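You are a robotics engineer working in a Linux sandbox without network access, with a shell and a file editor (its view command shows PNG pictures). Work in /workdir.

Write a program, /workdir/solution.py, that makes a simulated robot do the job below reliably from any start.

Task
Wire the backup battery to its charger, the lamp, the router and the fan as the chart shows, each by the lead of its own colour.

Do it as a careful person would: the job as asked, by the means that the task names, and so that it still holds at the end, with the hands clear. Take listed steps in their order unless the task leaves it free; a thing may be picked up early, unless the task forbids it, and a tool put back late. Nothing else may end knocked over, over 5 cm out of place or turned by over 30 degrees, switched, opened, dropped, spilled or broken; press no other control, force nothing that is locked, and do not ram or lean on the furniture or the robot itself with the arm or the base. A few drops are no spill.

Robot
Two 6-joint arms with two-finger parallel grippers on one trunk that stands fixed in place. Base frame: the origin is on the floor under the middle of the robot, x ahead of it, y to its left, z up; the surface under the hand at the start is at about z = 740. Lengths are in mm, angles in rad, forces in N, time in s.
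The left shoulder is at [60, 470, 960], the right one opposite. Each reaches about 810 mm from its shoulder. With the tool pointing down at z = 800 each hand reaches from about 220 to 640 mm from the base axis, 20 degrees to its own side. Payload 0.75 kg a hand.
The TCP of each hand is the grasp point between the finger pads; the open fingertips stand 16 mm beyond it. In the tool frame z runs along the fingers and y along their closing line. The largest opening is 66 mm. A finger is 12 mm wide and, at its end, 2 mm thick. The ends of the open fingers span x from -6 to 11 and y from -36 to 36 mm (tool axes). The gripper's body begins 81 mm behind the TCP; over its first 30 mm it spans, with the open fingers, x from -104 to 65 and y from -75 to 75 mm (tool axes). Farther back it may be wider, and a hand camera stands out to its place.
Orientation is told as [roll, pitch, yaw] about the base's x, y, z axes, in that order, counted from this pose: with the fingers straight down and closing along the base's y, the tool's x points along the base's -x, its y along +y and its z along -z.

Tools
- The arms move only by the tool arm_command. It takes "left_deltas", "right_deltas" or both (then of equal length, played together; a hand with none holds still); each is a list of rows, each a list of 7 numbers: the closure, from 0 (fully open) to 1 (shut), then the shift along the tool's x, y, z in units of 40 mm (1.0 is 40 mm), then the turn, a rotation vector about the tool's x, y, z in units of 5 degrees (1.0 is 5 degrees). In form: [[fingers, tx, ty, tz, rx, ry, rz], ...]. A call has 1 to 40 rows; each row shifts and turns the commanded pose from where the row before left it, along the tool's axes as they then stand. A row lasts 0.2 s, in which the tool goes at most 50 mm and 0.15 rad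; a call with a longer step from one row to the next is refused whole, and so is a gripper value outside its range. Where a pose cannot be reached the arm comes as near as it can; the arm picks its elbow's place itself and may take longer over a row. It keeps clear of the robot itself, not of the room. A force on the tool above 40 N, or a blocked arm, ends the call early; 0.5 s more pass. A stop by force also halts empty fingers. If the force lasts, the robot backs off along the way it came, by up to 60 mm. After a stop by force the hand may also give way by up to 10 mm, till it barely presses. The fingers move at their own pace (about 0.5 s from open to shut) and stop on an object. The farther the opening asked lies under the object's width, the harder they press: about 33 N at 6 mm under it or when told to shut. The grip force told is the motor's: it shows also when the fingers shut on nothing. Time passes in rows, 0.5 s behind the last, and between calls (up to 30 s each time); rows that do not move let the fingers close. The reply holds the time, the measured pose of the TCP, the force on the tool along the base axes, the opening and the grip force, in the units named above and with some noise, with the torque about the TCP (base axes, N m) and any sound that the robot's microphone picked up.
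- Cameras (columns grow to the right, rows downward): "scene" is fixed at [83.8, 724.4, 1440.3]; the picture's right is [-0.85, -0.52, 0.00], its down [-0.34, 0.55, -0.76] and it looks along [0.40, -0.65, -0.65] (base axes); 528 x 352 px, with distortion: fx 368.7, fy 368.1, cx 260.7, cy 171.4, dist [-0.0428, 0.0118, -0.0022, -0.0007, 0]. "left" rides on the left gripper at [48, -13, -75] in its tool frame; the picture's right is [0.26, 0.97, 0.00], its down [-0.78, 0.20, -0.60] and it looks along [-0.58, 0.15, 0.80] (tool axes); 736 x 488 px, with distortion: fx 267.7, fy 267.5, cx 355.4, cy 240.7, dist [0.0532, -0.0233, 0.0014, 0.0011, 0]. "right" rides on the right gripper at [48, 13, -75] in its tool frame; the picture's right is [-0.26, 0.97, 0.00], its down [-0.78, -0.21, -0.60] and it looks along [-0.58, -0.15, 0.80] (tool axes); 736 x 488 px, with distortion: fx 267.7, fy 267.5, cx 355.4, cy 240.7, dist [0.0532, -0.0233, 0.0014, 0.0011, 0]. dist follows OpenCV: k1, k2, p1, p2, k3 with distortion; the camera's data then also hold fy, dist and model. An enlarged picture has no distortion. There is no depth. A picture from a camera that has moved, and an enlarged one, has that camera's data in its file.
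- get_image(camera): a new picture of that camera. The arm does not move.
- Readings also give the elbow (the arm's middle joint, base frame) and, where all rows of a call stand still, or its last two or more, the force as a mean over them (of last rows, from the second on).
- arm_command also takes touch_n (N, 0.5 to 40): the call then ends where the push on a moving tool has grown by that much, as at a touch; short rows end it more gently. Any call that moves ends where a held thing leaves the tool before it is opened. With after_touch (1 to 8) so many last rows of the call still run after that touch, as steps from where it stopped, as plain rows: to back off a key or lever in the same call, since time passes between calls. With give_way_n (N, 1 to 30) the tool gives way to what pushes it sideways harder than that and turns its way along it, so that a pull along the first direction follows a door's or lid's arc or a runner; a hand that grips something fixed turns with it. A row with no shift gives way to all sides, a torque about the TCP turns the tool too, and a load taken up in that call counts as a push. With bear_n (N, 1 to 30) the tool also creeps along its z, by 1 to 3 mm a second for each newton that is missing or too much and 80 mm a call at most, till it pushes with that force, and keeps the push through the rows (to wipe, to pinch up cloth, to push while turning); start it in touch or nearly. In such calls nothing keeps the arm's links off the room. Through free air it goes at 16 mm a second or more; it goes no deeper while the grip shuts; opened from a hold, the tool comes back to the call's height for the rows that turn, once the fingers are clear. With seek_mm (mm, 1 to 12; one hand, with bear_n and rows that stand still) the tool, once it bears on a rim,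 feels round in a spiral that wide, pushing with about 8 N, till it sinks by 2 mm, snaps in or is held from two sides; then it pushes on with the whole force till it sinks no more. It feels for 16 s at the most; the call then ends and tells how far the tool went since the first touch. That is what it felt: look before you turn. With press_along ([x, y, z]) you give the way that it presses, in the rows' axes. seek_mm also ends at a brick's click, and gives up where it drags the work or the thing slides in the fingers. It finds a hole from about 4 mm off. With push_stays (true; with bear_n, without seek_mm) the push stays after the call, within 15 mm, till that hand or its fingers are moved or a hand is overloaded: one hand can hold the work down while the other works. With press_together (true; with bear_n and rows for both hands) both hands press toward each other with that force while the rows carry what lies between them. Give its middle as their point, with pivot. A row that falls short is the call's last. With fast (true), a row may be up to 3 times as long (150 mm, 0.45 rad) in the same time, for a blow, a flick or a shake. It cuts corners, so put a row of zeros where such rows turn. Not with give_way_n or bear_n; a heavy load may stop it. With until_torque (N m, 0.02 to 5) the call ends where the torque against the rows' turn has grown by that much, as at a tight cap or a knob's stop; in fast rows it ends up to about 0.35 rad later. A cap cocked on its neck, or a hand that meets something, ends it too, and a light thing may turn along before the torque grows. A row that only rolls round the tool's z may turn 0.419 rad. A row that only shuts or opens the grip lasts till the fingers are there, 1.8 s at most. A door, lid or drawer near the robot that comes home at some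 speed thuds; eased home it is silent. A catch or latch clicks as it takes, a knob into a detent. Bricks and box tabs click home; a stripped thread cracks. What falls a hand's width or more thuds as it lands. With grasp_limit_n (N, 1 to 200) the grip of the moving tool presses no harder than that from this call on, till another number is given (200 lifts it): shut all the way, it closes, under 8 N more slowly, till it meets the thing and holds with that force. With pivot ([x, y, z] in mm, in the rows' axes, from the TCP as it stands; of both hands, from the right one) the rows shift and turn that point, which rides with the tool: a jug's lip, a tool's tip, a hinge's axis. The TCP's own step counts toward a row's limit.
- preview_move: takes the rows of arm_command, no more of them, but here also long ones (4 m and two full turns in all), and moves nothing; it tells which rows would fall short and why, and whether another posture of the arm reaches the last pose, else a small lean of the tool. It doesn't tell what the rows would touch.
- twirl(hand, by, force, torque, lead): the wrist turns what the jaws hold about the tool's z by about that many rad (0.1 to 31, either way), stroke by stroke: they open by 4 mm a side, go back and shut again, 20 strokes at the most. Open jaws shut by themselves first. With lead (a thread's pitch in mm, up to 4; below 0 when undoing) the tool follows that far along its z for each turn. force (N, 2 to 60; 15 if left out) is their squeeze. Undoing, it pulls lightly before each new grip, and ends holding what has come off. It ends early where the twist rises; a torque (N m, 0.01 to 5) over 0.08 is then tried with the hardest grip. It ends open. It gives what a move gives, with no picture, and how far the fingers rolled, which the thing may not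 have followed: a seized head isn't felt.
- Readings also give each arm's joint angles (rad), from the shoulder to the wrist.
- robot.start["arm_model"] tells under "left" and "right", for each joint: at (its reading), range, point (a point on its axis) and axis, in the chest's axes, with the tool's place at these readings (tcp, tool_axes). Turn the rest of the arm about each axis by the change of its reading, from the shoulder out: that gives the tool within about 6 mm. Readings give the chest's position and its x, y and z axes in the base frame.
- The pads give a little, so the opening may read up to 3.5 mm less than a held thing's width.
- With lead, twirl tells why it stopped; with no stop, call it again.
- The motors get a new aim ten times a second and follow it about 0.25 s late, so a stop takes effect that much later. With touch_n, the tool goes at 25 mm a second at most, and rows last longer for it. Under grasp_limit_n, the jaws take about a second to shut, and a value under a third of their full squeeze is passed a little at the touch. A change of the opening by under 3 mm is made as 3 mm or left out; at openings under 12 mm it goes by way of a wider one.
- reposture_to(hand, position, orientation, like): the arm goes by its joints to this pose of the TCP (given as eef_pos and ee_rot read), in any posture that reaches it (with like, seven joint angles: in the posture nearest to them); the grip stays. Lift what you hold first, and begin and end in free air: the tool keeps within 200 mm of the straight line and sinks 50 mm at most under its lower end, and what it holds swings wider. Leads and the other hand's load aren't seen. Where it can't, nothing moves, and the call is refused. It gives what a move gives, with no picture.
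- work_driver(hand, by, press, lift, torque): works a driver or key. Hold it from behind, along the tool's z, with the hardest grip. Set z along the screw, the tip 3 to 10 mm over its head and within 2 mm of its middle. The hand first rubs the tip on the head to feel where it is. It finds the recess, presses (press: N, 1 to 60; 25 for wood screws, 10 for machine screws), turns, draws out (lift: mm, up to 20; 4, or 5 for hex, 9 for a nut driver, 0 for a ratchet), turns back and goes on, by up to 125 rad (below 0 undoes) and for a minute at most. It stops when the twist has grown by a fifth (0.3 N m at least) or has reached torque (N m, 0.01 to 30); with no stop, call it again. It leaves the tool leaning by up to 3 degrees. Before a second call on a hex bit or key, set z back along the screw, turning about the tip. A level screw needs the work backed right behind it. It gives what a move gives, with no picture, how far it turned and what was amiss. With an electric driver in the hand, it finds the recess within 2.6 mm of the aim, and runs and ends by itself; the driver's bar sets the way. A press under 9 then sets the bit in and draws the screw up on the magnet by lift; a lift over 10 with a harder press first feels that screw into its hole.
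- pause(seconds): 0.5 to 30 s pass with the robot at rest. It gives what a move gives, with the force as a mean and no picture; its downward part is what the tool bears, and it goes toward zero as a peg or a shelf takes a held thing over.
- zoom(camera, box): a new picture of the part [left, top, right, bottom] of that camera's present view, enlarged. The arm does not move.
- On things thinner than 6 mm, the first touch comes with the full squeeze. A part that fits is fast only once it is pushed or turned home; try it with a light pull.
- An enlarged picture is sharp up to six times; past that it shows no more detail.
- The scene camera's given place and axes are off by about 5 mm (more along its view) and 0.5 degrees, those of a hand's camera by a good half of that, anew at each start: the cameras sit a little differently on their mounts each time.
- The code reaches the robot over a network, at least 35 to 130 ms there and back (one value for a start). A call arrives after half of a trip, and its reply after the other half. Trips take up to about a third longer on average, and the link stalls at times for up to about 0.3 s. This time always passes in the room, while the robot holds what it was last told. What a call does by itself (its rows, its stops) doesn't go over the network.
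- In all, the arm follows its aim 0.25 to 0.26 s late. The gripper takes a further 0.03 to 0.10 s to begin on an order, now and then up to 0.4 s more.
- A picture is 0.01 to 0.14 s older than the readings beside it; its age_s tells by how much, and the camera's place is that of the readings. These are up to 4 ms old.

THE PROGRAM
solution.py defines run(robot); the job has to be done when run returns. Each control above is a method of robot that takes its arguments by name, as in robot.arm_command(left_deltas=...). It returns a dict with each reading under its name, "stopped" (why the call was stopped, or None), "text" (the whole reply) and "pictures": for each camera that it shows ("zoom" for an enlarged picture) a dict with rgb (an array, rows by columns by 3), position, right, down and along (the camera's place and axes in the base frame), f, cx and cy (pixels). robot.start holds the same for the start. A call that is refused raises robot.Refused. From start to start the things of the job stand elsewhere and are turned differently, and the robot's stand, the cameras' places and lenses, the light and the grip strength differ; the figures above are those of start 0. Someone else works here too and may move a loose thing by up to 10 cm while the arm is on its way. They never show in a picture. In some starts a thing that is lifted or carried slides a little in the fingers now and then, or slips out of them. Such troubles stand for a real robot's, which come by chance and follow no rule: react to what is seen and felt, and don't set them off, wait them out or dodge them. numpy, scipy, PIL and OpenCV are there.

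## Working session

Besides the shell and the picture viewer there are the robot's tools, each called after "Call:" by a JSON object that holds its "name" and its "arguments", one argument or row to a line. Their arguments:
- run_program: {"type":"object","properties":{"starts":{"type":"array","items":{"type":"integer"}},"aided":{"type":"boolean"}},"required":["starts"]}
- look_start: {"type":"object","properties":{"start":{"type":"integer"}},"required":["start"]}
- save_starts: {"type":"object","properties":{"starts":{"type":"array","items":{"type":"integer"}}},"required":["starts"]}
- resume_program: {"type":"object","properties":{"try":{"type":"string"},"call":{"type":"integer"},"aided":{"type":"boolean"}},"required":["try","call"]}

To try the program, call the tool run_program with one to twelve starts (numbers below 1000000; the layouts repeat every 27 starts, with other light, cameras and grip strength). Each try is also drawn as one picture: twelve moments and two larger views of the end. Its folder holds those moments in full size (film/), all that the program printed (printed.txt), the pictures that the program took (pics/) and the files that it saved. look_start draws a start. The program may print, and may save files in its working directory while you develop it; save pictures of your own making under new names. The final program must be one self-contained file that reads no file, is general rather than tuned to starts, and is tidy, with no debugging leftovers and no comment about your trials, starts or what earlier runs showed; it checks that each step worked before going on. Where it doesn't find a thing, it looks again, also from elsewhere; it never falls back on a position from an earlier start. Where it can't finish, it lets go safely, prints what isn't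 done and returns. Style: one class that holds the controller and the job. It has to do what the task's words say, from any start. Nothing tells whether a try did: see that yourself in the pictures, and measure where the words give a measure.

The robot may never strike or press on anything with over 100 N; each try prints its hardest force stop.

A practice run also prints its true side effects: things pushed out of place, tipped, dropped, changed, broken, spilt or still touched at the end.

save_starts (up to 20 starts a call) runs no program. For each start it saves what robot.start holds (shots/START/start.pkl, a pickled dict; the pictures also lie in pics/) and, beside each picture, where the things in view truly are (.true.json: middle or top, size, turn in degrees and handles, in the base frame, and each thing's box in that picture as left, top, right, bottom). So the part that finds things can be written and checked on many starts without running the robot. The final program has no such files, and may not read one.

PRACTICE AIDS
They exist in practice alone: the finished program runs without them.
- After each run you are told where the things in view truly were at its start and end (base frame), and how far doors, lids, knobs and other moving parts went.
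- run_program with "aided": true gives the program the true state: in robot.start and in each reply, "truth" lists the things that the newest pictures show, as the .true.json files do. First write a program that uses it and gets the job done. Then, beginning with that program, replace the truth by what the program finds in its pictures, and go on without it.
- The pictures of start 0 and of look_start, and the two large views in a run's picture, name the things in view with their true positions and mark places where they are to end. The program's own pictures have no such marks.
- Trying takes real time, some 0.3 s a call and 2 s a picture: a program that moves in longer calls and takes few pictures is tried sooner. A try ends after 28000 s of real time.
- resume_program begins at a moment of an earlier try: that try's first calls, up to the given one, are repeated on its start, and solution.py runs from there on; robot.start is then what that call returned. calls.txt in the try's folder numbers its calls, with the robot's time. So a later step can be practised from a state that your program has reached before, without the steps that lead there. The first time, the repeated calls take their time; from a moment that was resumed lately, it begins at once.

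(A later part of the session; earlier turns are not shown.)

Call:
{"name": "run_program", "arguments": {
  "starts": [1,2,4,5,7,8,10,11]
}}

```text
start 1: the program ran to its end; ended at 640 s after 434 calls; force stops 2, the hardest at 40 N; side effects: none; picture: runs/021_start1/film.png
truly, at the start (base frame, mm): red lead middle [286.0, 64.0, 743.0]; red plug middle [359.0, 244.0, 747.0], turned -75.0 degrees; red plug middle [436.0, -57.0, 746.0], turned -76.0 degrees; yellow lead middle [323.0, 195.0, 743.0]; yellow plug middle [356.0, 316.0, 746.0], turned -65.0 degrees; yellow plug middle [438.0, 145.0, 746.0], turned -64.0 degrees; white lead middle [345.0, -222.0, 743.0]; white plug middle [387.0, -342.0, 746.0], turned -111.0 degrees; white plug middle [456.0, -165.0, 746.0], turned -112.0 degrees; blue lead middle [330.0, -284.0, 742.0]; blue plug middle [468.0, -422.0, 746.0], turned -82.0 degrees; blue plug middle [425.0, -115.0, 746.0], turned -82.0 degrees
truly, at the end (base frame, mm): red lead middle [372.0, 183.0, 754.0]; red plug middle [475.0, 334.0, 782.0], turned -83.0 degrees; red plug middle [507.0, 63.0, 782.0], turned -83.0 degrees; yellow lead middle [422.0, 95.0, 765.0]; yellow plug middle [491.0, 195.0, 782.0], turned -84.0 degrees; yellow plug middle [513.0, 12.0, 782.0], turned -84.0 degrees; white lead middle [448.0, -141.0, 769.0]; white plug middle [541.0, -224.0, 782.0], turned -84.0 degrees; white plug middle [519.0, -40.0, 782.0], turned -82.0 degrees; blue lead middle [420.0, -238.0, 754.0]; blue plug middle [557.0, -362.0, 782.0], turned -82.0 degrees; blue plug middle [525.0, -91.0, 782.0], turned -83.0 degrees
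   >> t=135 stopped in row 3 (right hand): the force on the tool passed its limit at 40 N (the readings are fr
   >> t=136 stopped in row 3 (right hand): the force on the tool passed its limit at 40 N (the readings are fr
All four leads are plugged in.

start 2: the program ran to its end; ended at 705 s after 443 calls; force stops 0; side effects: none; picture: runs/021_start2/film.png
truly, at the start (base frame, mm): red lead middle [316.0, 231.0, 743.0]; red plug middle [412.0, 395.0, 746.0], turned -81.0 degrees; red plug middle [449.0, 89.0, 746.0], turned -84.0 degrees; yellow lead middle [312.0, 239.0, 744.0]; yellow plug middle [420.0, 317.0, 746.0], turned -98.0 degrees; yellow plug middle [367.0, 132.0, 747.0], turned -100.0 degrees; white lead middle [352.0, -244.0, 743.0]; white plug middle [458.0, -311.0, 746.0], turned -74.0 degrees; white plug middle [404.0, -129.0, 746.0], turned -74.0 degrees; blue lead middle [311.0, -204.0, 742.0]; blue plug middle [378.0, -385.0, 746.0], turned -107.0 degrees; blue plug middle [466.0, -88.0, 746.0], turned -107.0 degrees
truly, at the end (base frame, mm): red lead middle [404.0, 219.0, 756.0]; red plug middle [527.0, 354.0, 782.0], turned -92.0 degrees; red plug middle [517.0, 82.0, 782.0], turned -92.0 degrees; yellow lead middle [437.0, 124.0, 766.0]; yellow plug middle [522.0, 214.0, 782.0], turned -92.0 degrees; yellow plug middle [516.0, 30.0, 782.0], turned -92.0 degrees; white lead middle [429.0, -111.0, 769.0]; white plug middle [507.0, -207.0, 782.0], turned -92.0 degrees; white plug middle [514.0, -22.0, 782.0], turned -92.0 degrees; blue lead middle [386.0, -208.0, 756.0]; blue plug middle [503.0, -346.0, 782.0], turned -92.0 degrees; blue plug middle [512.0, -74.0, 782.0], turned -91.0 degrees
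All four leads are plugged in.

start 4: the program ran to its end; ended at 664 s after 417 calls; force stops 0; side effects: none; picture: runs/021_start4/film.png
truly, at the start (base frame, mm): red lead middle [269.0, 160.0, 742.0]; red plug middle [296.0, 351.0, 746.0], turned -61.0 degrees; red plug middle [445.0, 79.0, 746.0], turned -61.0 degrees; yellow lead middle [347.0, 229.0, 743.0]; yellow plug middle [413.0, 336.0, 746.0], turned -80.0 degrees; yellow plug middle [445.0, 149.0, 746.0], turned -80.0 degrees; white lead middle [302.0, -200.0, 745.0]; white plug middle [375.0, -297.0, 747.0], turned -91.0 degrees; white plug middle [394.0, -115.0, 746.0], turned -96.0 degrees; blue lead middle [320.0, -170.0, 742.0]; blue plug middle [472.0, -288.0, 746.0], turned -74.0 degrees; blue plug middle [389.0, 10.0, 746.0], turned -72.0 degrees
truly, at the end (base frame, mm): red lead middle [390.0, 211.0, 754.0]; red plug middle [502.0, 354.0, 782.0], turned -88.0 degrees; red plug middle [514.0, 82.0, 782.0], turned -87.0 degrees; yellow lead middle [431.0, 120.0, 767.0]; yellow plug middle [508.0, 214.0, 782.0], turned -87.0 degrees; yellow plug middle [517.0, 30.0, 782.0], turned -87.0 degrees; white lead middle [442.0, -117.0, 764.0]; white plug middle [527.0, -208.0, 781.0], turned -88.0 degrees; white plug middle [519.0, -22.0, 782.0], turned -88.0 degrees; blue lead middle [407.0, -210.0, 755.0]; blue plug middle [534.0, -346.0, 782.0], turned -87.0 degrees; blue plug middle [521.0, -74.0, 782.0], turned -87.0 degrees
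All four leads are plugged in.

start 5: the program ran to its end; ended at 693 s after 456 calls; force stops 0; side effects: none; picture: runs/021_start5/film.png
truly, at the start (base frame, mm): red lead middle [248.0, 197.0, 725.0]; red plug middle [356.0, 352.0, 746.0], turned -88.0 degrees; red plug middle [364.0, 48.0, 746.0], turned -89.0 degrees; yellow lead middle [376.0, 221.0, 743.0]; yellow plug middle [450.0, 322.0, 746.0], turned -85.0 degrees; yellow plug middle [465.0, 133.0, 746.0], turned -85.0 degrees; white lead middle [353.0, -194.0, 743.0]; white plug middle [417.0, -292.0, 746.0], turned -93.0 degrees; white plug middle [456.0, -120.0, 746.0], turned -100.0 degrees; blue lead middle [329.0, -221.0, 742.0]; blue plug middle [408.0, -399.0, 746.0], turned -104.0 degrees; blue plug middle [468.0, -94.0, 746.0], turned -106.0 degrees
truly, at the end (base frame, mm): red lead middle [418.0, 229.0, 755.0]; red plug middle [541.0, 365.0, 782.0], turned -93.0 degrees; red plug middle [528.0, 93.0, 782.0], turned -93.0 degrees; yellow lead middle [447.0, 140.0, 769.0]; yellow plug middle [534.0, 225.0, 782.0], turned -93.0 degrees; yellow plug middle [525.0, 42.0, 782.0], turned -93.0 degrees; white lead middle [436.0, -99.0, 769.0]; white plug middle [513.0, -196.0, 782.0], turned -93.0 degrees; white plug middle [522.0, -10.0, 782.0], turned -93.0 degrees; blue lead middle [392.0, -195.0, 755.0]; blue plug middle [506.0, -334.0, 782.0], turned -93.0 degrees; blue plug middle [520.0, -62.0, 782.0], turned -92.0 degrees
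All four leads are plugged in.

start 7: the program ran to its end; ended at 703 s after 457 calls; force stops 0; side effects: none; picture: runs/021_start7/film.png
truly, at the start (base frame, mm): red lead middle [221.0, 100.0, 726.0]; red plug middle [338.0, 249.0, 746.0], turned -92.0 degrees; red plug middle [328.0, -55.0, 746.0], turned -92.0 degrees; yellow lead middle [334.0, 105.0, 743.0]; yellow plug middle [427.0, 191.0, 746.0], turned -97.0 degrees; yellow plug middle [406.0, 2.0, 746.0], turned -96.0 degrees; white lead middle [309.0, -283.0, 743.0]; white plug middle [379.0, -388.0, 746.0], turned -97.0 degrees; white plug middle [403.0, -199.0, 746.0], turned -97.0 degrees; blue lead middle [301.0, -288.0, 742.0]; blue plug middle [397.0, -456.0, 746.0], turned -97.0 degrees; blue plug middle [434.0, -149.0, 746.0], turned -97.0 degrees; wiring chart middle [760.0, -152.0, 873.0], turned -93.0 degrees
truly, at the end (base frame, mm): red lead middle [417.0, 83.0, 769.0]; red plug middle [513.0, 252.0, 782.0], turned -93.0 degrees; red plug middle [494.0, -20.0, 783.0], turned -91.0 degrees; yellow lead middle [415.0, 25.0, 765.0]; yellow plug middle [503.0, 112.0, 781.0], turned -95.0 degrees; yellow plug middle [491.0, -71.0, 782.0], turned -93.0 degrees; white lead middle [400.0, -210.0, 767.0]; white plug middle [475.0, -309.0, 781.0], turned -94.0 degrees; white plug middle [488.0, -123.0, 782.0], turned -94.0 degrees; blue lead middle [355.0, -302.0, 755.0]; blue plug middle [466.0, -446.0, 782.0], turned -94.0 degrees; blue plug middle [484.0, -175.0, 782.0], turned -94.0 degrees
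All four leads are plugged in.

start 8: the program ran to its end; ended at 662 s after 431 calls; force stops 0; side effects: none; picture: runs/021_start8/film.png
truly, at the start (base frame, mm): red lead middle [353.0, 274.0, 743.0]; red plug middle [443.0, 442.0, 746.0], turned -84.0 degrees; red plug middle [488.0, 135.0, 746.0], turned -82.0 degrees; yellow lead middle [326.0, 345.0, 743.0]; yellow plug middle [445.0, 399.0, 746.0], turned -112.0 degrees; yellow plug middle [359.0, 228.0, 747.0], turned -111.0 degrees; white lead middle [346.0, -18.0, 743.0]; white plug middle [426.0, -116.0, 746.0], turned -92.0 degrees; white plug middle [432.0, 74.0, 746.0], turned -92.0 degrees; blue lead middle [325.0, -152.0, 743.0]; blue plug middle [471.0, -279.0, 746.0], turned -77.0 degrees; blue plug middle [405.0, 23.0, 746.0], turned -77.0 degrees
truly, at the end (base frame, mm): red lead middle [418.0, 269.0, 756.0]; red plug middle [500.0, 436.0, 782.0], turned -84.0 degrees; red plug middle [527.0, 165.0, 782.0], turned -83.0 degrees; yellow lead middle [442.0, 202.0, 764.0]; yellow plug middle [514.0, 297.0, 782.0], turned -84.0 degrees; yellow plug middle [533.0, 114.0, 782.0], turned -84.0 degrees; white lead middle [465.0, -39.0, 766.0]; white plug middle [556.0, -123.0, 782.0], turned -84.0 degrees; white plug middle [537.0, 61.0, 781.0], turned -84.0 degrees; blue lead middle [435.0, -135.0, 755.0]; blue plug middle [543.0, 10.0, 782.0], turned -84.0 degrees
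All four leads are plugged in.

start 10: the program ran to its end; ended at 717 s after 463 calls; force stops 0; side effects: none; picture: runs/021_start10/film.png
truly, at the start (base frame, mm): red lead middle [341.0, 249.0, 742.0]; red plug middle [450.0, 410.0, 746.0], turned -87.0 degrees; red plug middle [464.0, 100.0, 746.0], turned -85.0 degrees; yellow lead middle [297.0, 167.0, 744.0]; yellow plug middle [414.0, 200.0, 746.0], turned -127.0 degrees; yellow plug middle [314.0, 38.0, 746.0], turned -126.0 degrees; white lead middle [282.0, -187.0, 743.0]; white plug middle [353.0, -290.0, 746.0], turned -96.0 degrees; white plug middle [375.0, -102.0, 746.0], turned -97.0 degrees; blue lead middle [263.0, -181.0, 742.0]; blue plug middle [355.0, -351.0, 746.0], turned -98.0 degrees; blue plug middle [400.0, -44.0, 746.0], turned -98.0 degrees
truly, at the end (base frame, mm): red lead middle [404.0, 234.0, 755.0]; red plug middle [537.0, 358.0, 782.0], turned -96.0 degrees; red plug middle [510.0, 88.0, 782.0], turned -96.0 degrees; yellow lead middle [433.0, 136.0, 767.0]; yellow plug middle [523.0, 219.0, 782.0], turned -96.0 degrees; yellow plug middle [505.0, 36.0, 781.0], turned -96.0 degrees; white lead middle [410.0, -97.0, 770.0]; white plug middle [481.0, -201.0, 782.0], turned -96.0 degrees; white plug middle [500.0, -16.0, 781.0], turned -94.0 degrees; blue lead middle [361.0, -193.0, 755.0]; blue plug middle [468.0, -338.0, 781.0], turned -96.0 degrees; blue plug middle [495.0, -67.0, 782.0], turned -97.0 degrees
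>> miss 3
All four leads are plugged in.

start 11: the program ran to its end; ended at 874 s after 568 calls; force stops 0; side effects: none; picture: runs/021_start11/film.png
truly, at the start (base frame, mm): red lead middle [308.0, 203.0, 742.0]; red plug middle [384.0, 380.0, 746.0], turned -76.0 degrees; red plug middle [457.0, 79.0, 746.0], turned -76.0 degrees; yellow lead middle [354.0, 220.0, 743.0]; yellow plug middle [409.0, 333.0, 746.0], turned -75.0 degrees; yellow plug middle [458.0, 149.0, 746.0], turned -75.0 degrees; white lead middle [363.0, -251.0, 743.0]; white plug middle [448.0, -344.0, 746.0], turned -88.0 degrees; white plug middle [443.0, -154.0, 746.0], turned -88.0 degrees; blue lead middle [295.0, -265.0, 742.0]; blue plug middle [445.0, -387.0, 746.0], turned -76.0 degrees; blue plug middle [368.0, -87.0, 746.0], turned -76.0 degrees
truly, at the end (base frame, mm): red lead middle [372.0, 210.0, 755.0]; red plug middle [492.0, 349.0, 782.0], turned -90.0 degrees; red plug middle [491.0, 77.0, 781.0], turned -90.0 degrees; yellow lead middle [410.0, 119.0, 767.0]; yellow plug middle [491.0, 209.0, 782.0], turned -90.0 degrees; yellow plug middle [491.0, 25.0, 782.0], turned -90.0 degrees; white lead middle [409.0, -120.0, 766.0]; white plug middle [490.0, -213.0, 782.0], turned -90.0 degrees; white plug middle [491.0, -27.0, 782.0], turned -90.0 degrees; blue lead middle [370.0, -212.0, 756.0]; blue plug middle [490.0, -351.0, 782.0], turned -90.0 degrees; blue plug middle [490.0, -79.0, 781.0], turned -90.0 degrees
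>> miss 0
   >> t=143 stopped in row 15 (left hand): the held thing left the tool; the commanded pose is now the measure
The red lead: stopped in row 15 (left hand): the held thing left the tool; the commanded pose is now the measu
   >> t=214 stopped in row 14 (left hand): the held thing left the tool; the commanded pose is now the measure
The red lead: stopped in row 14 (left hand): the held thing left the tool; the commanded pose is now the measu
The blue lead: the socket cannot be reached with this grip.
All four leads are plugged in.
```

```bash
cd /workdir && wc -l src/*.py && cat src/a_head.py src/b_vision.py
```

```text
  109 src/a_head.py
  313 src/b_vision.py
  128 src/c_body.py
  216 src/d_class.py
   59 src/dev.py
  353 src/e_job.py
   20 src/t1.py
   25 src/t2.py
   34 src/t3.py
   14 src/t4.py
 1271 total
"""Wires the backup battery to its charger, the lamp, the router and the fan.

The hands' cameras find the socket rings and, from them, the board and the arms' own errors.
Each plug is then taken from the table, measured in the fingers, steered onto its socket by
sight and pushed home. Lengths are in mm, angles in rad, forces in N.
"""
from contextlib import suppress
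from itertools import product
from types import SimpleNamespace as NS

import cv2
import numpy as np
from scipy.ndimage import gaussian_filter1d
from scipy.optimize import least_squares
from scipy.spatial.transform import Rotation

UP = np.array([0.0, 0.0, 1.0])
FINGERS_DOWN = np.diag([-1.0, 1.0, -1.0])
JOINTS = [0, 1, 3, 4, 5, 6]
SIDE = {"left": 1, "right": -1}
TABLE = 740.0
LEVER = 200.0  # a turn counts as the shift that it makes at this distance
# How far each joint's aim has to lead it to turn it backward and forward.
FRICTION_LAG = np.array([[-4, -40, -14, -6, -6, -6], [4, -3, 5, 6, 6, 6]]) / 1000
STIFFNESS = np.array([160, 240, 320, 57, 90, 40]) * 1000.0  # N mm a rad
# How far the joints' readings and a camera's mount (turn, shift) are usually off.
OFFSET_SPREAD = np.radians([1.5, 1.0, 1.0, 4.0, 3.0, 2.0])
MOUNT_SPREAD = np.array([0.01, 0.01, 0.01, 3.0, 3.0, 3.0])
# The left hand's views of the board, mirrored for the right: distance, y, height, yaw, lean, roll.
SURVEY = [(165, 250, 140, 0, 0.8, 0), (145, 110, 120, 0, 0.85, 0), (145, 110, 70, 0, 0.5, 0),
          (125, 200, 70, 0, 0.5, -0.25), (125, 290, 70, 0.15, 0.5, 0), (125, 380, 70, 0, 0.45, -0.4),
          (145, 330, 160, -0.3, 0.9, 0), (165, 250, 160, 0, 0.15, 0)]

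# The sockets from left to right: name, place along the board, colour of the face, lead.
SOCKETS = [("charger", 348.0, "red", "red"), ("lamp", 209.5, "yellow", "yellow"),
           ("battery CHARGE", 78.0, "black", "red"), ("battery LAMP", 26.0, "black", "yellow"),
           ("battery ROUTER", -26.0, "black", "white"), ("battery FAN", -78.0, "black", "blue"),
           ("router", -211.5, "white", "white"), ("fan", -349.0, "blue", "blue")]
LEADS = ("red", "yellow", "white", "blue")
ALONG = np.array([s[1] for s in SOCKETS])
SOCKET_HEIGHT, RING, HOLE = 42.0, 9.1, 3.25
# Corners of what stands on the board, from the middle of the sockets' row: the devices, the board,
# the lamp's shade and stem, the router's aerials, the fan's cage, and the chart behind them.
OBSTACLES = np.array([[(0, -400, -42), (120, 400, 45)], [(-16, -420, -42), (130, 420, -25)],
                      [(-10, 173, 130), (62, 246, 178)], [(20, 200, 0), (70, 220, 170)],
                      [(58, -260, 0), (75, -163, 150)], [(25, -411, 45), (95, -287, 170)],
                      [(150, -400, -42), (400, 400, 260)]], float)
STAND = np.array([(-500, -900, 0), (176, 900, 845)], float)  # where the robot keeps its hands out, in the base frame
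# Corners of the hand's parts in the tool frame: the fingers, their bulges, rail, housing and camera.
HAND_PARTS = [[(-10, -18, -20), (16, 18, -10)], [(-22, -32, -81), (28, 32, -35)], [(-45, -75, -111), (30, 75, -81)],
              [(-104, -24, -160), (40, 24, -92)], [(35, -35, -95), (68, 35, -60)]]
HAND = np.concatenate([np.stack(np.meshgrid(*[np.linspace(a, b, int((b - a) / 16) + 2) for a, b in zip(*part)]), -1)
                       .reshape(-1, 3) for part in HAND_PARTS])

# A plug: a pin, a round body, and a boot that tapers to the cord.
PIN, BODY, BOOT = 10.0, 30.0, 10.0
BODY_R, BOOT_R, BOOT_END_R, CORD_R, BEVEL = 6.43, 4.46, 2.97, 2.25, 0.75
GRIP_PLACE = 17.0  # from the body's front to the middle of the finger pads
HOME_GAP = 4.5  # the widest gap that a picture shows between a socket and a plug that is home
LIFT, STANDOFF = 60.0, 65.0  # how high it is carried, and how far from the socket its body arrives
# Points of its outline: part (body, boot, front rim, rear rim, boot's end), side, place on the part.
OUTLINE = np.array([(part, side, t) for side in (1, -1) for part, places in enumerate(
    [(0.04, 0.96, 20), (0.1, 0.92, 8), (0.05, 0.9, 10), (0.15, 1.1, 8), (0.15, 0.8, 4)]) for t in np.linspace(*places)])
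TINT = {"red": (1.0, -1.0, 0.0), "yellow": (0.7, 0.3, -1.0), "blue": (-0.3, -0.7, 1.0), "white": (1.0, 0.0, 0.0)}


def unit(v):
    return v / np.maximum(np.linalg.norm(v, axis=-1, keepdims=True), 1e-9)


def turn(vector):
    """Rotation matrix of a rotation vector."""
    return cv2.Rodrigues(np.asarray(vector, float))[0]


def turn_of(matrix):
    """Rotation vectors of rotation matrices."""
    return Rotation.from_matrix(matrix.reshape(-1, 3, 3)).as_rotvec().reshape(matrix.shape[:-1])


def heading(yaw, rise=0.0):
    return np.array([np.cos(yaw) * np.cos(rise), np.sin(yaw) * np.cos(rise), np.sin(rise)])


def yaw_of(v):
    return np.arctan2(v[1], v[0])


def attitude(yaw, lean, roll=0.0):
    """Tool axes with the fingertips leaning ahead along yaw, rolled about that direction."""
    return turn([0, 0, yaw]) @ turn([roll, 0, 0]) @ turn([0, -lean, 0]) @ FINGERS_DOWN


def middle_of(plug):
    return plug.front - plug.axis * BODY / 2


def distance_to(box, points):
    """How near each cloud of points comes to a box."""
    return np.linalg.norm(points - np.clip(points, *box), axis=-1).min(-1)


def spokes(normal, count):
    """Unit vectors round a normal."""
    first = unit(np.cross(UP, normal))
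    a = np.arange(count)[:, None] * 2 * np.pi / count
    return np.cos(a) * first + np.sin(a) * np.cross(normal, first)


def project(view, points):
    local = (points - view.p) @ view.R
    return local[..., :2] / np.maximum(local[..., 2:], 1e-3) * view.f + view.c


def sight(view, pixel):
    return unit(view.R @ np.append((pixel - view.c) / view.f, 1.0))


def in_picture(view, pixels, margin=3):
    return ((pixels > margin) & (pixels < np.array(view.rgb.shape[1::-1]) - 1 - margin)).all(-1)


def sample(image, pixels):
    grid = pixels.reshape(-1, pixels.shape[-2], 2).astype(np.float32)
    found = cv2.remap(image, grid, None, cv2.INTER_LINEAR, borderMode=cv2.BORDER_REPLICATE)
    return found.reshape(pixels.shape[:-1] + image.shape[2:])


def slopes(image, pixels, normals, reach):
    """Offsets along the normals, and the picture's slope at each."""
    count = int(max(reach, 1.5) * 3) + 9
    offsets = np.arange(-count, count + 1) / 3
    line = pixels[:, None] + normals[:, None] * offsets[:, None]
    across = normals[:, None, ::-1] * [1, -1]
    profile = sum(sample(image, line + k * across) for k in (-1, 0, 1)) / 3
    return offsets[8:-8], gaussian_filter1d(profile, 3, axis=1, order=1)[:, 8:-8] * 3


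def peaks(offsets, slope):
    """Place and height of each row's highest peak."""
    k = slope[:, 1:-1].argmax(1) + 1
    a, b, c = (slope[np.arange(len(k)), k + j] for j in (-1, 0, 1))
    return offsets[k] + np.clip((a - c) / np.minimum(2 * (a - 2 * b + c), -1e-6), -1, 1) / 3, b


def robust_step(jacobian, offsets, weights, scale, firmness, drift):
    """Outlier-proof step of an outline's pose towards measured edges, held by a prior."""
    step = np.zeros(jacobian.shape[1])
    for _ in range(5):
        w = weights / (1 + ((offsets - jacobian @ step) / scale) ** 2)
        step = np.linalg.solve(jacobian.T @ (jacobian * w[:, None]) + firmness,
                               jacobian.T @ (w * offsets) - firmness @ drift)
    return step, offsets - jacobian @ step


def colour_masks(rgb):
    """Where the picture shows the colour of each lead, and of the table."""
    hue, sat, val = cv2.split(cv2.cvtColor(cv2.GaussianBlur(rgb, (0, 0), 0.7) / 255, cv2.COLOR_RGB2HSV))
    table = (hue > 155) & (hue < 207) & (sat > 0.2) & (val > 0.12)
    level = np.median(val[table]) if table.sum() > 50 else 0.45
    return {"red": ((hue < 14) | (hue > 340)) & (sat > 0.4) & (val > 0.15),
            "yellow": (hue > 40) & (hue < 68) & (sat > 0.42) & (val > 0.25),
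            "blue": (hue > 211) & (hue < 245) & (sat > 0.45) & (val > 0.18),
            "white": (sat < 0.2) & (val > 1.0 * level), "table": table}


def other_leads(masks, colour):
    """Where there is a lead of another colour."""
    return cv2.dilate(np.any([masks[other] for other in TINT if other != colour], axis=0).astype(np.uint8), None)


def face_colour(rgb):
    r, g, b = rgb
    if r > 1.7 * g and r > 50:
        return "red"
    if min(r, g) > 1.5 * b and r > 70:
        return "yellow"
    if b > 1.7 * r and b > 1.4 * g and b > 60:
        return "blue"
    return "white" if min(rgb) > 90 else "black"


def fit_ring(view, centre, normal, play=0.15, reaches=(2, 1.5, 1, 0.6, 0.4, 0.4), depth=50.0):
    """Fits a socket's ring and hole. play and depth tell how far normal and distance are trusted."""
    count = 72
    start = np.r_[centre, yaw_of(normal), np.arcsin(normal[2])]
    radii = np.repeat([RING, HOLE], count)[:, None]
    ray = unit(centre - view.p)
    firmness = np.diag([4e-4, 4e-4, 4e-4, (0.5 / play) ** 2, (0.5 / play) ** 2])
    firmness[:3, :3] += np.outer(ray, ray) * (0.5 / depth) ** 2

    def outline(x, wider=0.0):
        return project(view, x[:3] + np.tile(spokes(heading(*x[3:]), count), (2, 1)) * (radii + wider))

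    x = start.copy()
    for reach in reaches:
        pixels = outline(x)
        outward = outline(x, 1.0) - pixels
        scale = np.linalg.norm(outward, axis=1).mean()
        tangent = np.concatenate([np.roll(u, 1, 0) - np.roll(u, -1, 0) for u in np.split(pixels, 2)])
        normals = unit(tangent[:, ::-1] * [1, -1])
        normals *= np.sign((normals * outward).sum(1))[:, None]
        free = in_picture(view, pixels)
        if free[:count].sum() < 6 or scale > 40:
            return None
        inner, outer = (sample(view.rgb, outline(x, d))[:count][free[:count]] for d in (-2.2, 2.2))
        step_up = outer - inner
        strong = np.linalg.norm(step_up, axis=1) >= np.median(np.linalg.norm(step_up, axis=1))
        offsets, slope = slopes(view.rgb, pixels, normals, reach * scale)
        found, height = peaks(offsets, np.r_[slope[:count] @ unit(np.median(step_up[strong], axis=0)),
                                             slope[count:].sum(2) / 3 ** 0.5])
        seen = free & (height > 2)
        jacobian = np.array([((outline(x + e * 1e-4) - pixels) * normals).sum(1) / 1e-4 for e in np.eye(5)]).T
        step, rest = robust_step(jacobian, found, seen * np.repeat([1, 0.3], count),
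                                 max(0.4, reach * scale / 4), firmness, x - start)
        x += step
    good = seen & (np.abs(rest) < max(0.6, 0.12 * scale))
    return NS(centre=x[:3], normal=heading(*x[3:]), rim=good[:count].mean(), hole=good[count:].mean(),
              size=scale * RING, face=face_colour(np.median(outer, axis=0)))


def find_rings(view):
    """All socket rings that the picture shows whole: dark spots in an even, lighter collar."""
    grey = cv2.GaussianBlur(view.rgb.min(2), (0, 0), 0.7)
    circle = spokes(heading(0), 16)
    spots = []
    for level in range(24, 170, 12):
        _, labels, stats, centres = cv2.connectedComponentsWithStats((grey < level).astype(np.uint8))
        area, box = stats[:, 4], stats[:, 2:4]
        for i in np.flatnonzero((area >= 10) & (area < 9000) & (area > 0.45 * box.prod(1))
                                & (box.max(1) < 3 * box.min(1))):
            x, y, w, h, _ = stats[i]
            spread = np.cov(np.argwhere(labels[y:y + h, x:x + w] == i)[:, ::-1].T) + np.eye(2) / 12
            shape = 2 * np.linalg.cholesky(spread)
            if abs(area[i] / (np.pi * np.linalg.det(shape)) - 1) < 0.08:
                tones = sample(grey, centres[i] + np.multiply.outer([0.4, 1.7, 2.1], circle[:, 1:] @ shape.T))
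                spots.append((np.percentile(tones[1:], 10) - tones[0].mean() - 2 * tones[1:].std(), centres[i], shape))
    rings, tried = [], []
    for score, pixel, shape in sorted(spots, key=lambda s: -s[0]):
        ray = sight(view, pixel)
        if score < 12 or ray[0] < 0.35 or ray[2] > 0.1 or any(np.linalg.norm(pixel - t) < 4 for t in tried):
            continue
        tried.append(pixel)
        model = project(view, view.p + ray * 200 + circle * HOLE)
        distance = 200 * np.sqrt(np.sqrt(np.linalg.det(2 * np.cov(model.T, bias=True))) / np.linalg.det(shape))
        fits = [fit_ring(view, view.p + ray * distance * k, heading(0)) for k in (1, 0.8, 1.2)]
        ring = max(filter(None, fits), key=lambda r: r.rim, default=None)
        if ring and ring.rim > 0.75 and ring.size > 6 and abs(ring.centre[2] - TABLE - SOCKET_HEIGHT) < 80:
            rings.append(ring)
    return rings


def name_rings(rings):
    """Pairs of socket number and ring, by the faces' colours and the rings' spacing."""
    readings = set()
    for anchor in rings:
        for k in range(len(SOCKETS)):
            places = [ALONG[k] + np.sign(r.centre[1] - anchor.centre[1]) * np.linalg.norm(r.centre - anchor.centre)
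                      for r in rings]
            nearest = [int(np.abs(place - ALONG).argmin()) for place in places]
            readings.add(tuple((j, i) for i, j in enumerate(nearest)
                               if abs(places[i] - ALONG[j]) < 14 and SOCKETS[j][2] == rings[i].face))
    best = [r for r in readings if len(r) == max(map(len, readings))]
    return [(j, rings[i]) for j, i in best[0]] if len(best) == 1 else []


def plug_outline(view, front, axis):
    """Points of the silhouettes of plugs with these front faces and axes: pixels and outward normals."""
    front, axis = front[..., None, :], axis[..., None, :]
    ahead = ((view.p - front) * axis).sum(-1, keepdims=True)
    toward = view.p - front - ahead * axis
    away = np.linalg.norm(toward, axis=-1, keepdims=True) + 1e-6
    toward = toward / away
    part, side, t = (OUTLINE[:, i:i + 1] for i in range(3))
    taper = (BOOT_R - BOOT_END_R) / BOOT
    on_body = np.arccos(np.clip(BODY_R / away, -1, 1))
    on_boot = np.arccos(np.clip((BOOT_R + taper * (ahead + BODY)) / away, -1, 1))
    parts = [part == i for i in range(5)]
    place = np.select(parts, [-t * (BODY - BEVEL), -BODY - t * BOOT, 0, 0.3 * BEVEL - BODY, -BODY - BOOT])
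    radius = np.select(parts, [BODY_R, BOOT_R - taper * t * BOOT, BODY_R, BODY_R - 0.3 * BEVEL, BOOT_END_R])
    angle = side * np.select(parts, [on_body, on_boot, np.where(ahead < 0, t * on_body, np.pi - t * (np.pi - on_body)),
                                     on_body - t * np.sign(ahead + BODY), on_boot - t * np.sign(ahead + BODY + BOOT)])
    radial = np.cos(angle) * toward + np.sin(angle) * np.cross(axis, toward)
    points = front + place * axis + radius * radial
    tangent = np.where(part >= 2, np.cross(axis, radial), axis + parts[1] * taper * radial)
    pixels = project(view, points)
    normals = unit(project(view, points + 0.01 * tangent) - pixels)[..., ::-1] * [1, -1]
    core = project(view, front - axis * np.where(parts[1] | parts[4], BODY + BOOT / 2, BODY / 2))
    return pixels, normals * np.sign(((pixels - core) * normals).sum(-1, keepdims=True))


def plug_hulls(view, front, axis):
    """Convex outlines in the picture of a plug's body, its boot and the start of its cord."""
    rim = spokes(axis, 24)
    rings = [((0, BODY_R), (BODY - BEVEL, BODY_R)), ((BODY, BOOT_R), (BODY + BOOT, BOOT_END_R)),
             ((BODY + BOOT, CORD_R), (BODY + BOOT + 15, CORD_R + 0.5))]
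    return [cv2.convexHull(np.concatenate([project(view, front - s * axis + r * rim) for s, r in ends])
                           .astype(np.float32)) for ends in rings]


def best_guesses(view, colour, fronts, axes, use, band):
    """Candidate poses in the order of how well their outlines part the plug's colour from what is round it."""
    tint = cv2.GaussianBlur(view.rgb @ np.float32(TINT[colour]), (0, 0), max(0.7, band / 3))
    pixels, normals = plug_outline(view, fronts, axes)
    pixels, normals = pixels[:, use], normals[:, use]
    contrast = sample(tint, pixels - band * normals) - sample(tint, pixels + band * normals)
    return [(fronts[i], axes[i]) for i in np.argsort(-np.tanh(contrast / 40).mean(1))]


def fit_plug(view, colour, front, axis, firmness, reaches, use=True, cover=None):
    """Fits a plug's outline. firmness holds place, yaw and rise to their starting values.

    A plug in the open comes with cover, a mask of what may lie on it; without, it is in the fingers' shade.
    """
    shaded = cover is None
    tones, tint = (np.log(view.rgb + 12) * 200, unit(np.array(TINT[colour]))) if shaded else (view.rgb, TINT[colour])
    start = np.r_[front, yaw_of(axis), np.arcsin(axis[2])]
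    x = start.copy()
    for reach in reaches:
        scale = view.f / np.linalg.norm(x[:3] - view.p)
        if not 0.3 < scale < 40:
            return None
        trials = x + np.r_[np.zeros((1, 5)), np.eye(5) * 1e-4]
        outlines, normals = plug_outline(view, trials[:, :3], heading(*trials[:, 3:].T).T)
        pixels, normals = outlines[0], normals[0]
        hulls = plug_hulls(view, x[:3], heading(*x[3:]))
        bare = np.array([all(cv2.pointPolygonTest(hull, tuple(u), False) < 0 for hull in hulls)
                         for u in pixels + 0.6 * scale * normals])
        bare &= in_picture(view, pixels) & use & (shaded or sample(cover, pixels) == 0)
        offsets, slope = slopes(tones, pixels, normals, reach * scale)
        found, height = peaks(offsets, np.maximum(-slope @ tint, 0.4 * shaded * np.linalg.norm(slope, axis=2)))
        seen = bare & (height > 2.5)
        jacobian = ((outlines[1:] - pixels) * normals).sum(2).T / 1e-4
        step, rest = robust_step(jacobian, found, seen, max(0.5, reach * scale / 4), firmness, x - start)
        x += step
    good = seen & (np.abs(rest) < max(0.8, 0.2 * scale))
    boot = OUTLINE[:, 0] == 1
    return NS(colour=colour, front=x[:3], axis=heading(*x[3:]), boot=good[boot].sum() / max(3, bare[boot].sum()),
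              match=good.sum() / max(0.8 * np.sum(use), 40, bare.sum()))


def lying_plug(view, colour, middle, yaw, cover):
    """The plug that lies near a place on the table, pointing along yaw or against it."""
    scale = view.f / np.linalg.norm(middle - view.p)
    firmness = np.diag([0.02, 0.02, 0.6, 1.0, 30.0]) ** 2
    rng = np.random.default_rng(0)
    fits = []
    for way in (yaw, yaw + np.pi):
        axes = heading(way + rng.normal(0, 0.2, 400), np.zeros(400)).T
        fronts = middle + axes * (BODY / 2 + rng.normal(0, 3, (400, 1))) + rng.normal(0, 1.5, (400, 3)) * [1, 1, 0]
        front, axis = best_guesses(view, colour, fronts, axes, OUTLINE[:, 0] < 3, 1.5 * scale)[0]
        fits.append(fit_plug(view, colour, front, axis, firmness, (2.5, 2, 1.5, 1, 0.7, 0.5), cover=cover))
    return max(filter(None, fits), key=lambda p: p.match + 0.3 * p.boot, default=None)


def held_plug(view, colour, front, near_side):
    """The plug between the fingers, in axes along its expected direction."""
    part, side, t = OUTLINE.T
    # The nearer finger hides one flank and the other finger shades most of the other.
    use = np.where(side == near_side, (part != 0) & ((part != 2) | (t < 0.55)), (part != 0) | (t < 0.4) | (t > 0.85))
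    firmness = np.diag([0.1, 0.2, 0.1, 60, 2]) ** 2
    rng = np.random.default_rng(0)
    guesses = [(front, heading(0))]
    for spread in (1, 4):
        axes = heading(np.zeros(1500), rng.normal(0, 0.06 * spread, 1500)).T
        fronts = front + (axes - heading(0)) * GRIP_PLACE + rng.normal(0, (1.5 * spread, 1.2, 2), (1500, 3))
        guesses += best_guesses(view, colour, fronts, axes, use, view.f / 120)[:4]
    fits = [fit_plug(view, colour, *guess, firmness, (1.2, 1, 0.8, 0.6, 0.4, 0.4), use) for guess in guesses]
    return max(filter(None, fits), key=lambda plug: plug.match - np.linalg.norm(plug.front - front) / 100, default=None)


def top_view(view, low, high, height):
    """The picture as seen from above, one pixel a mm, on a level plane; rows run along x."""
    x, y = np.meshgrid(np.arange(low[0], high[0]), np.arange(low[1], high[1]), indexing="ij")
    pixels = project(view, np.stack([x, y, np.full(x.shape, height)], -1))
    return sample(view.rgb, pixels) * in_picture(view, pixels)[..., None].astype(np.float32)


def find_plugs(view, colour, low, high):
    """The plugs of one colour that lie on the table within a rectangle."""
    level = TABLE + BODY_R
    masks = colour_masks(top_view(view, low, high, level))
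    solid = cv2.morphologyEx(masks[colour].astype(np.uint8), cv2.MORPH_CLOSE, np.ones((2, 2), np.uint8))
    spread = cv2.dilate(solid, None, iterations=2) | cv2.morphologyEx(solid, cv2.MORPH_CLOSE, None, iterations=6)
    solid |= spread & cv2.dilate(other_leads(masks, colour), None, iterations=2)
    cover = other_leads(colour_masks(view.rgb), colour)
    width = cv2.distanceTransform(solid, cv2.DIST_L2, 5)
    table = cv2.findNonZero(cv2.erode(masks["table"].astype(np.uint8), np.ones((9, 9), np.uint8)))
    if table is None:
        return []
    on_table = cv2.fillConvexPoly(np.zeros_like(solid), cv2.convexHull(table), 1)
    count, labels, stats, _ = cv2.connectedComponentsWithStats((width > 4.3).astype(np.uint8))
    plugs = []
    for i in range(1, count):
        cells = np.argwhere(labels == i)
        if not 12 < len(cells) < 900 or on_table[tuple(cells.T)].mean() < 0.2:
            continue
        long_way = np.linalg.eigh(np.cov(cells.T))[1][:, 1]
        plug = lying_plug(view, colour, np.append(cells.mean(0) + low, level), yaw_of(long_way), cover)
        if plug and plug.match > 0.55 and abs(plug.front[2] - level) < 25:
            plugs.append(NS(**vars(plug), crossings=crossings(view, plug, cover)))
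    return plugs




def crossings(view, plug, cover):
    """The places along a plug, counted from its grip, at which another lead lies in the fingers' way."""
    places = np.arange(-120, 17)
    grid = plug.front + places[:, None, None] * plug.axis + np.arange(-16, 17)[:, None] * np.cross(UP, plug.axis)
    seen = sample(cv2.erode(cover, None), project(view, grid + UP * BODY_R))
    seen[places > -8, 11:22] = 0  # its own pin
    return places[seen.sum(1) >= 3] + GRIP_PLACE


def seated_plug(view, colour, mouth, inward):
    """The plug that sticks in a socket, if there is one."""
    firmness = np.diag([1.0, 1.0, 1.0, 15, 15]) ** 2
    firmness[:3, :3] -= 0.99 * np.outer(inward, inward)
    fits = [fit_plug(view, colour, mouth - inward * gap, inward, firmness, (3, 2, 1.5, 1, 0.7, 0.5)) for gap in (0, 4, 8)]
    plug = max((plug for plug in fits if plug and plug.match > 0.55), key=lambda plug: plug.match, default=None)
    return plug and NS(**vars(plug), gap=(mouth - plug.front) @ inward)
```

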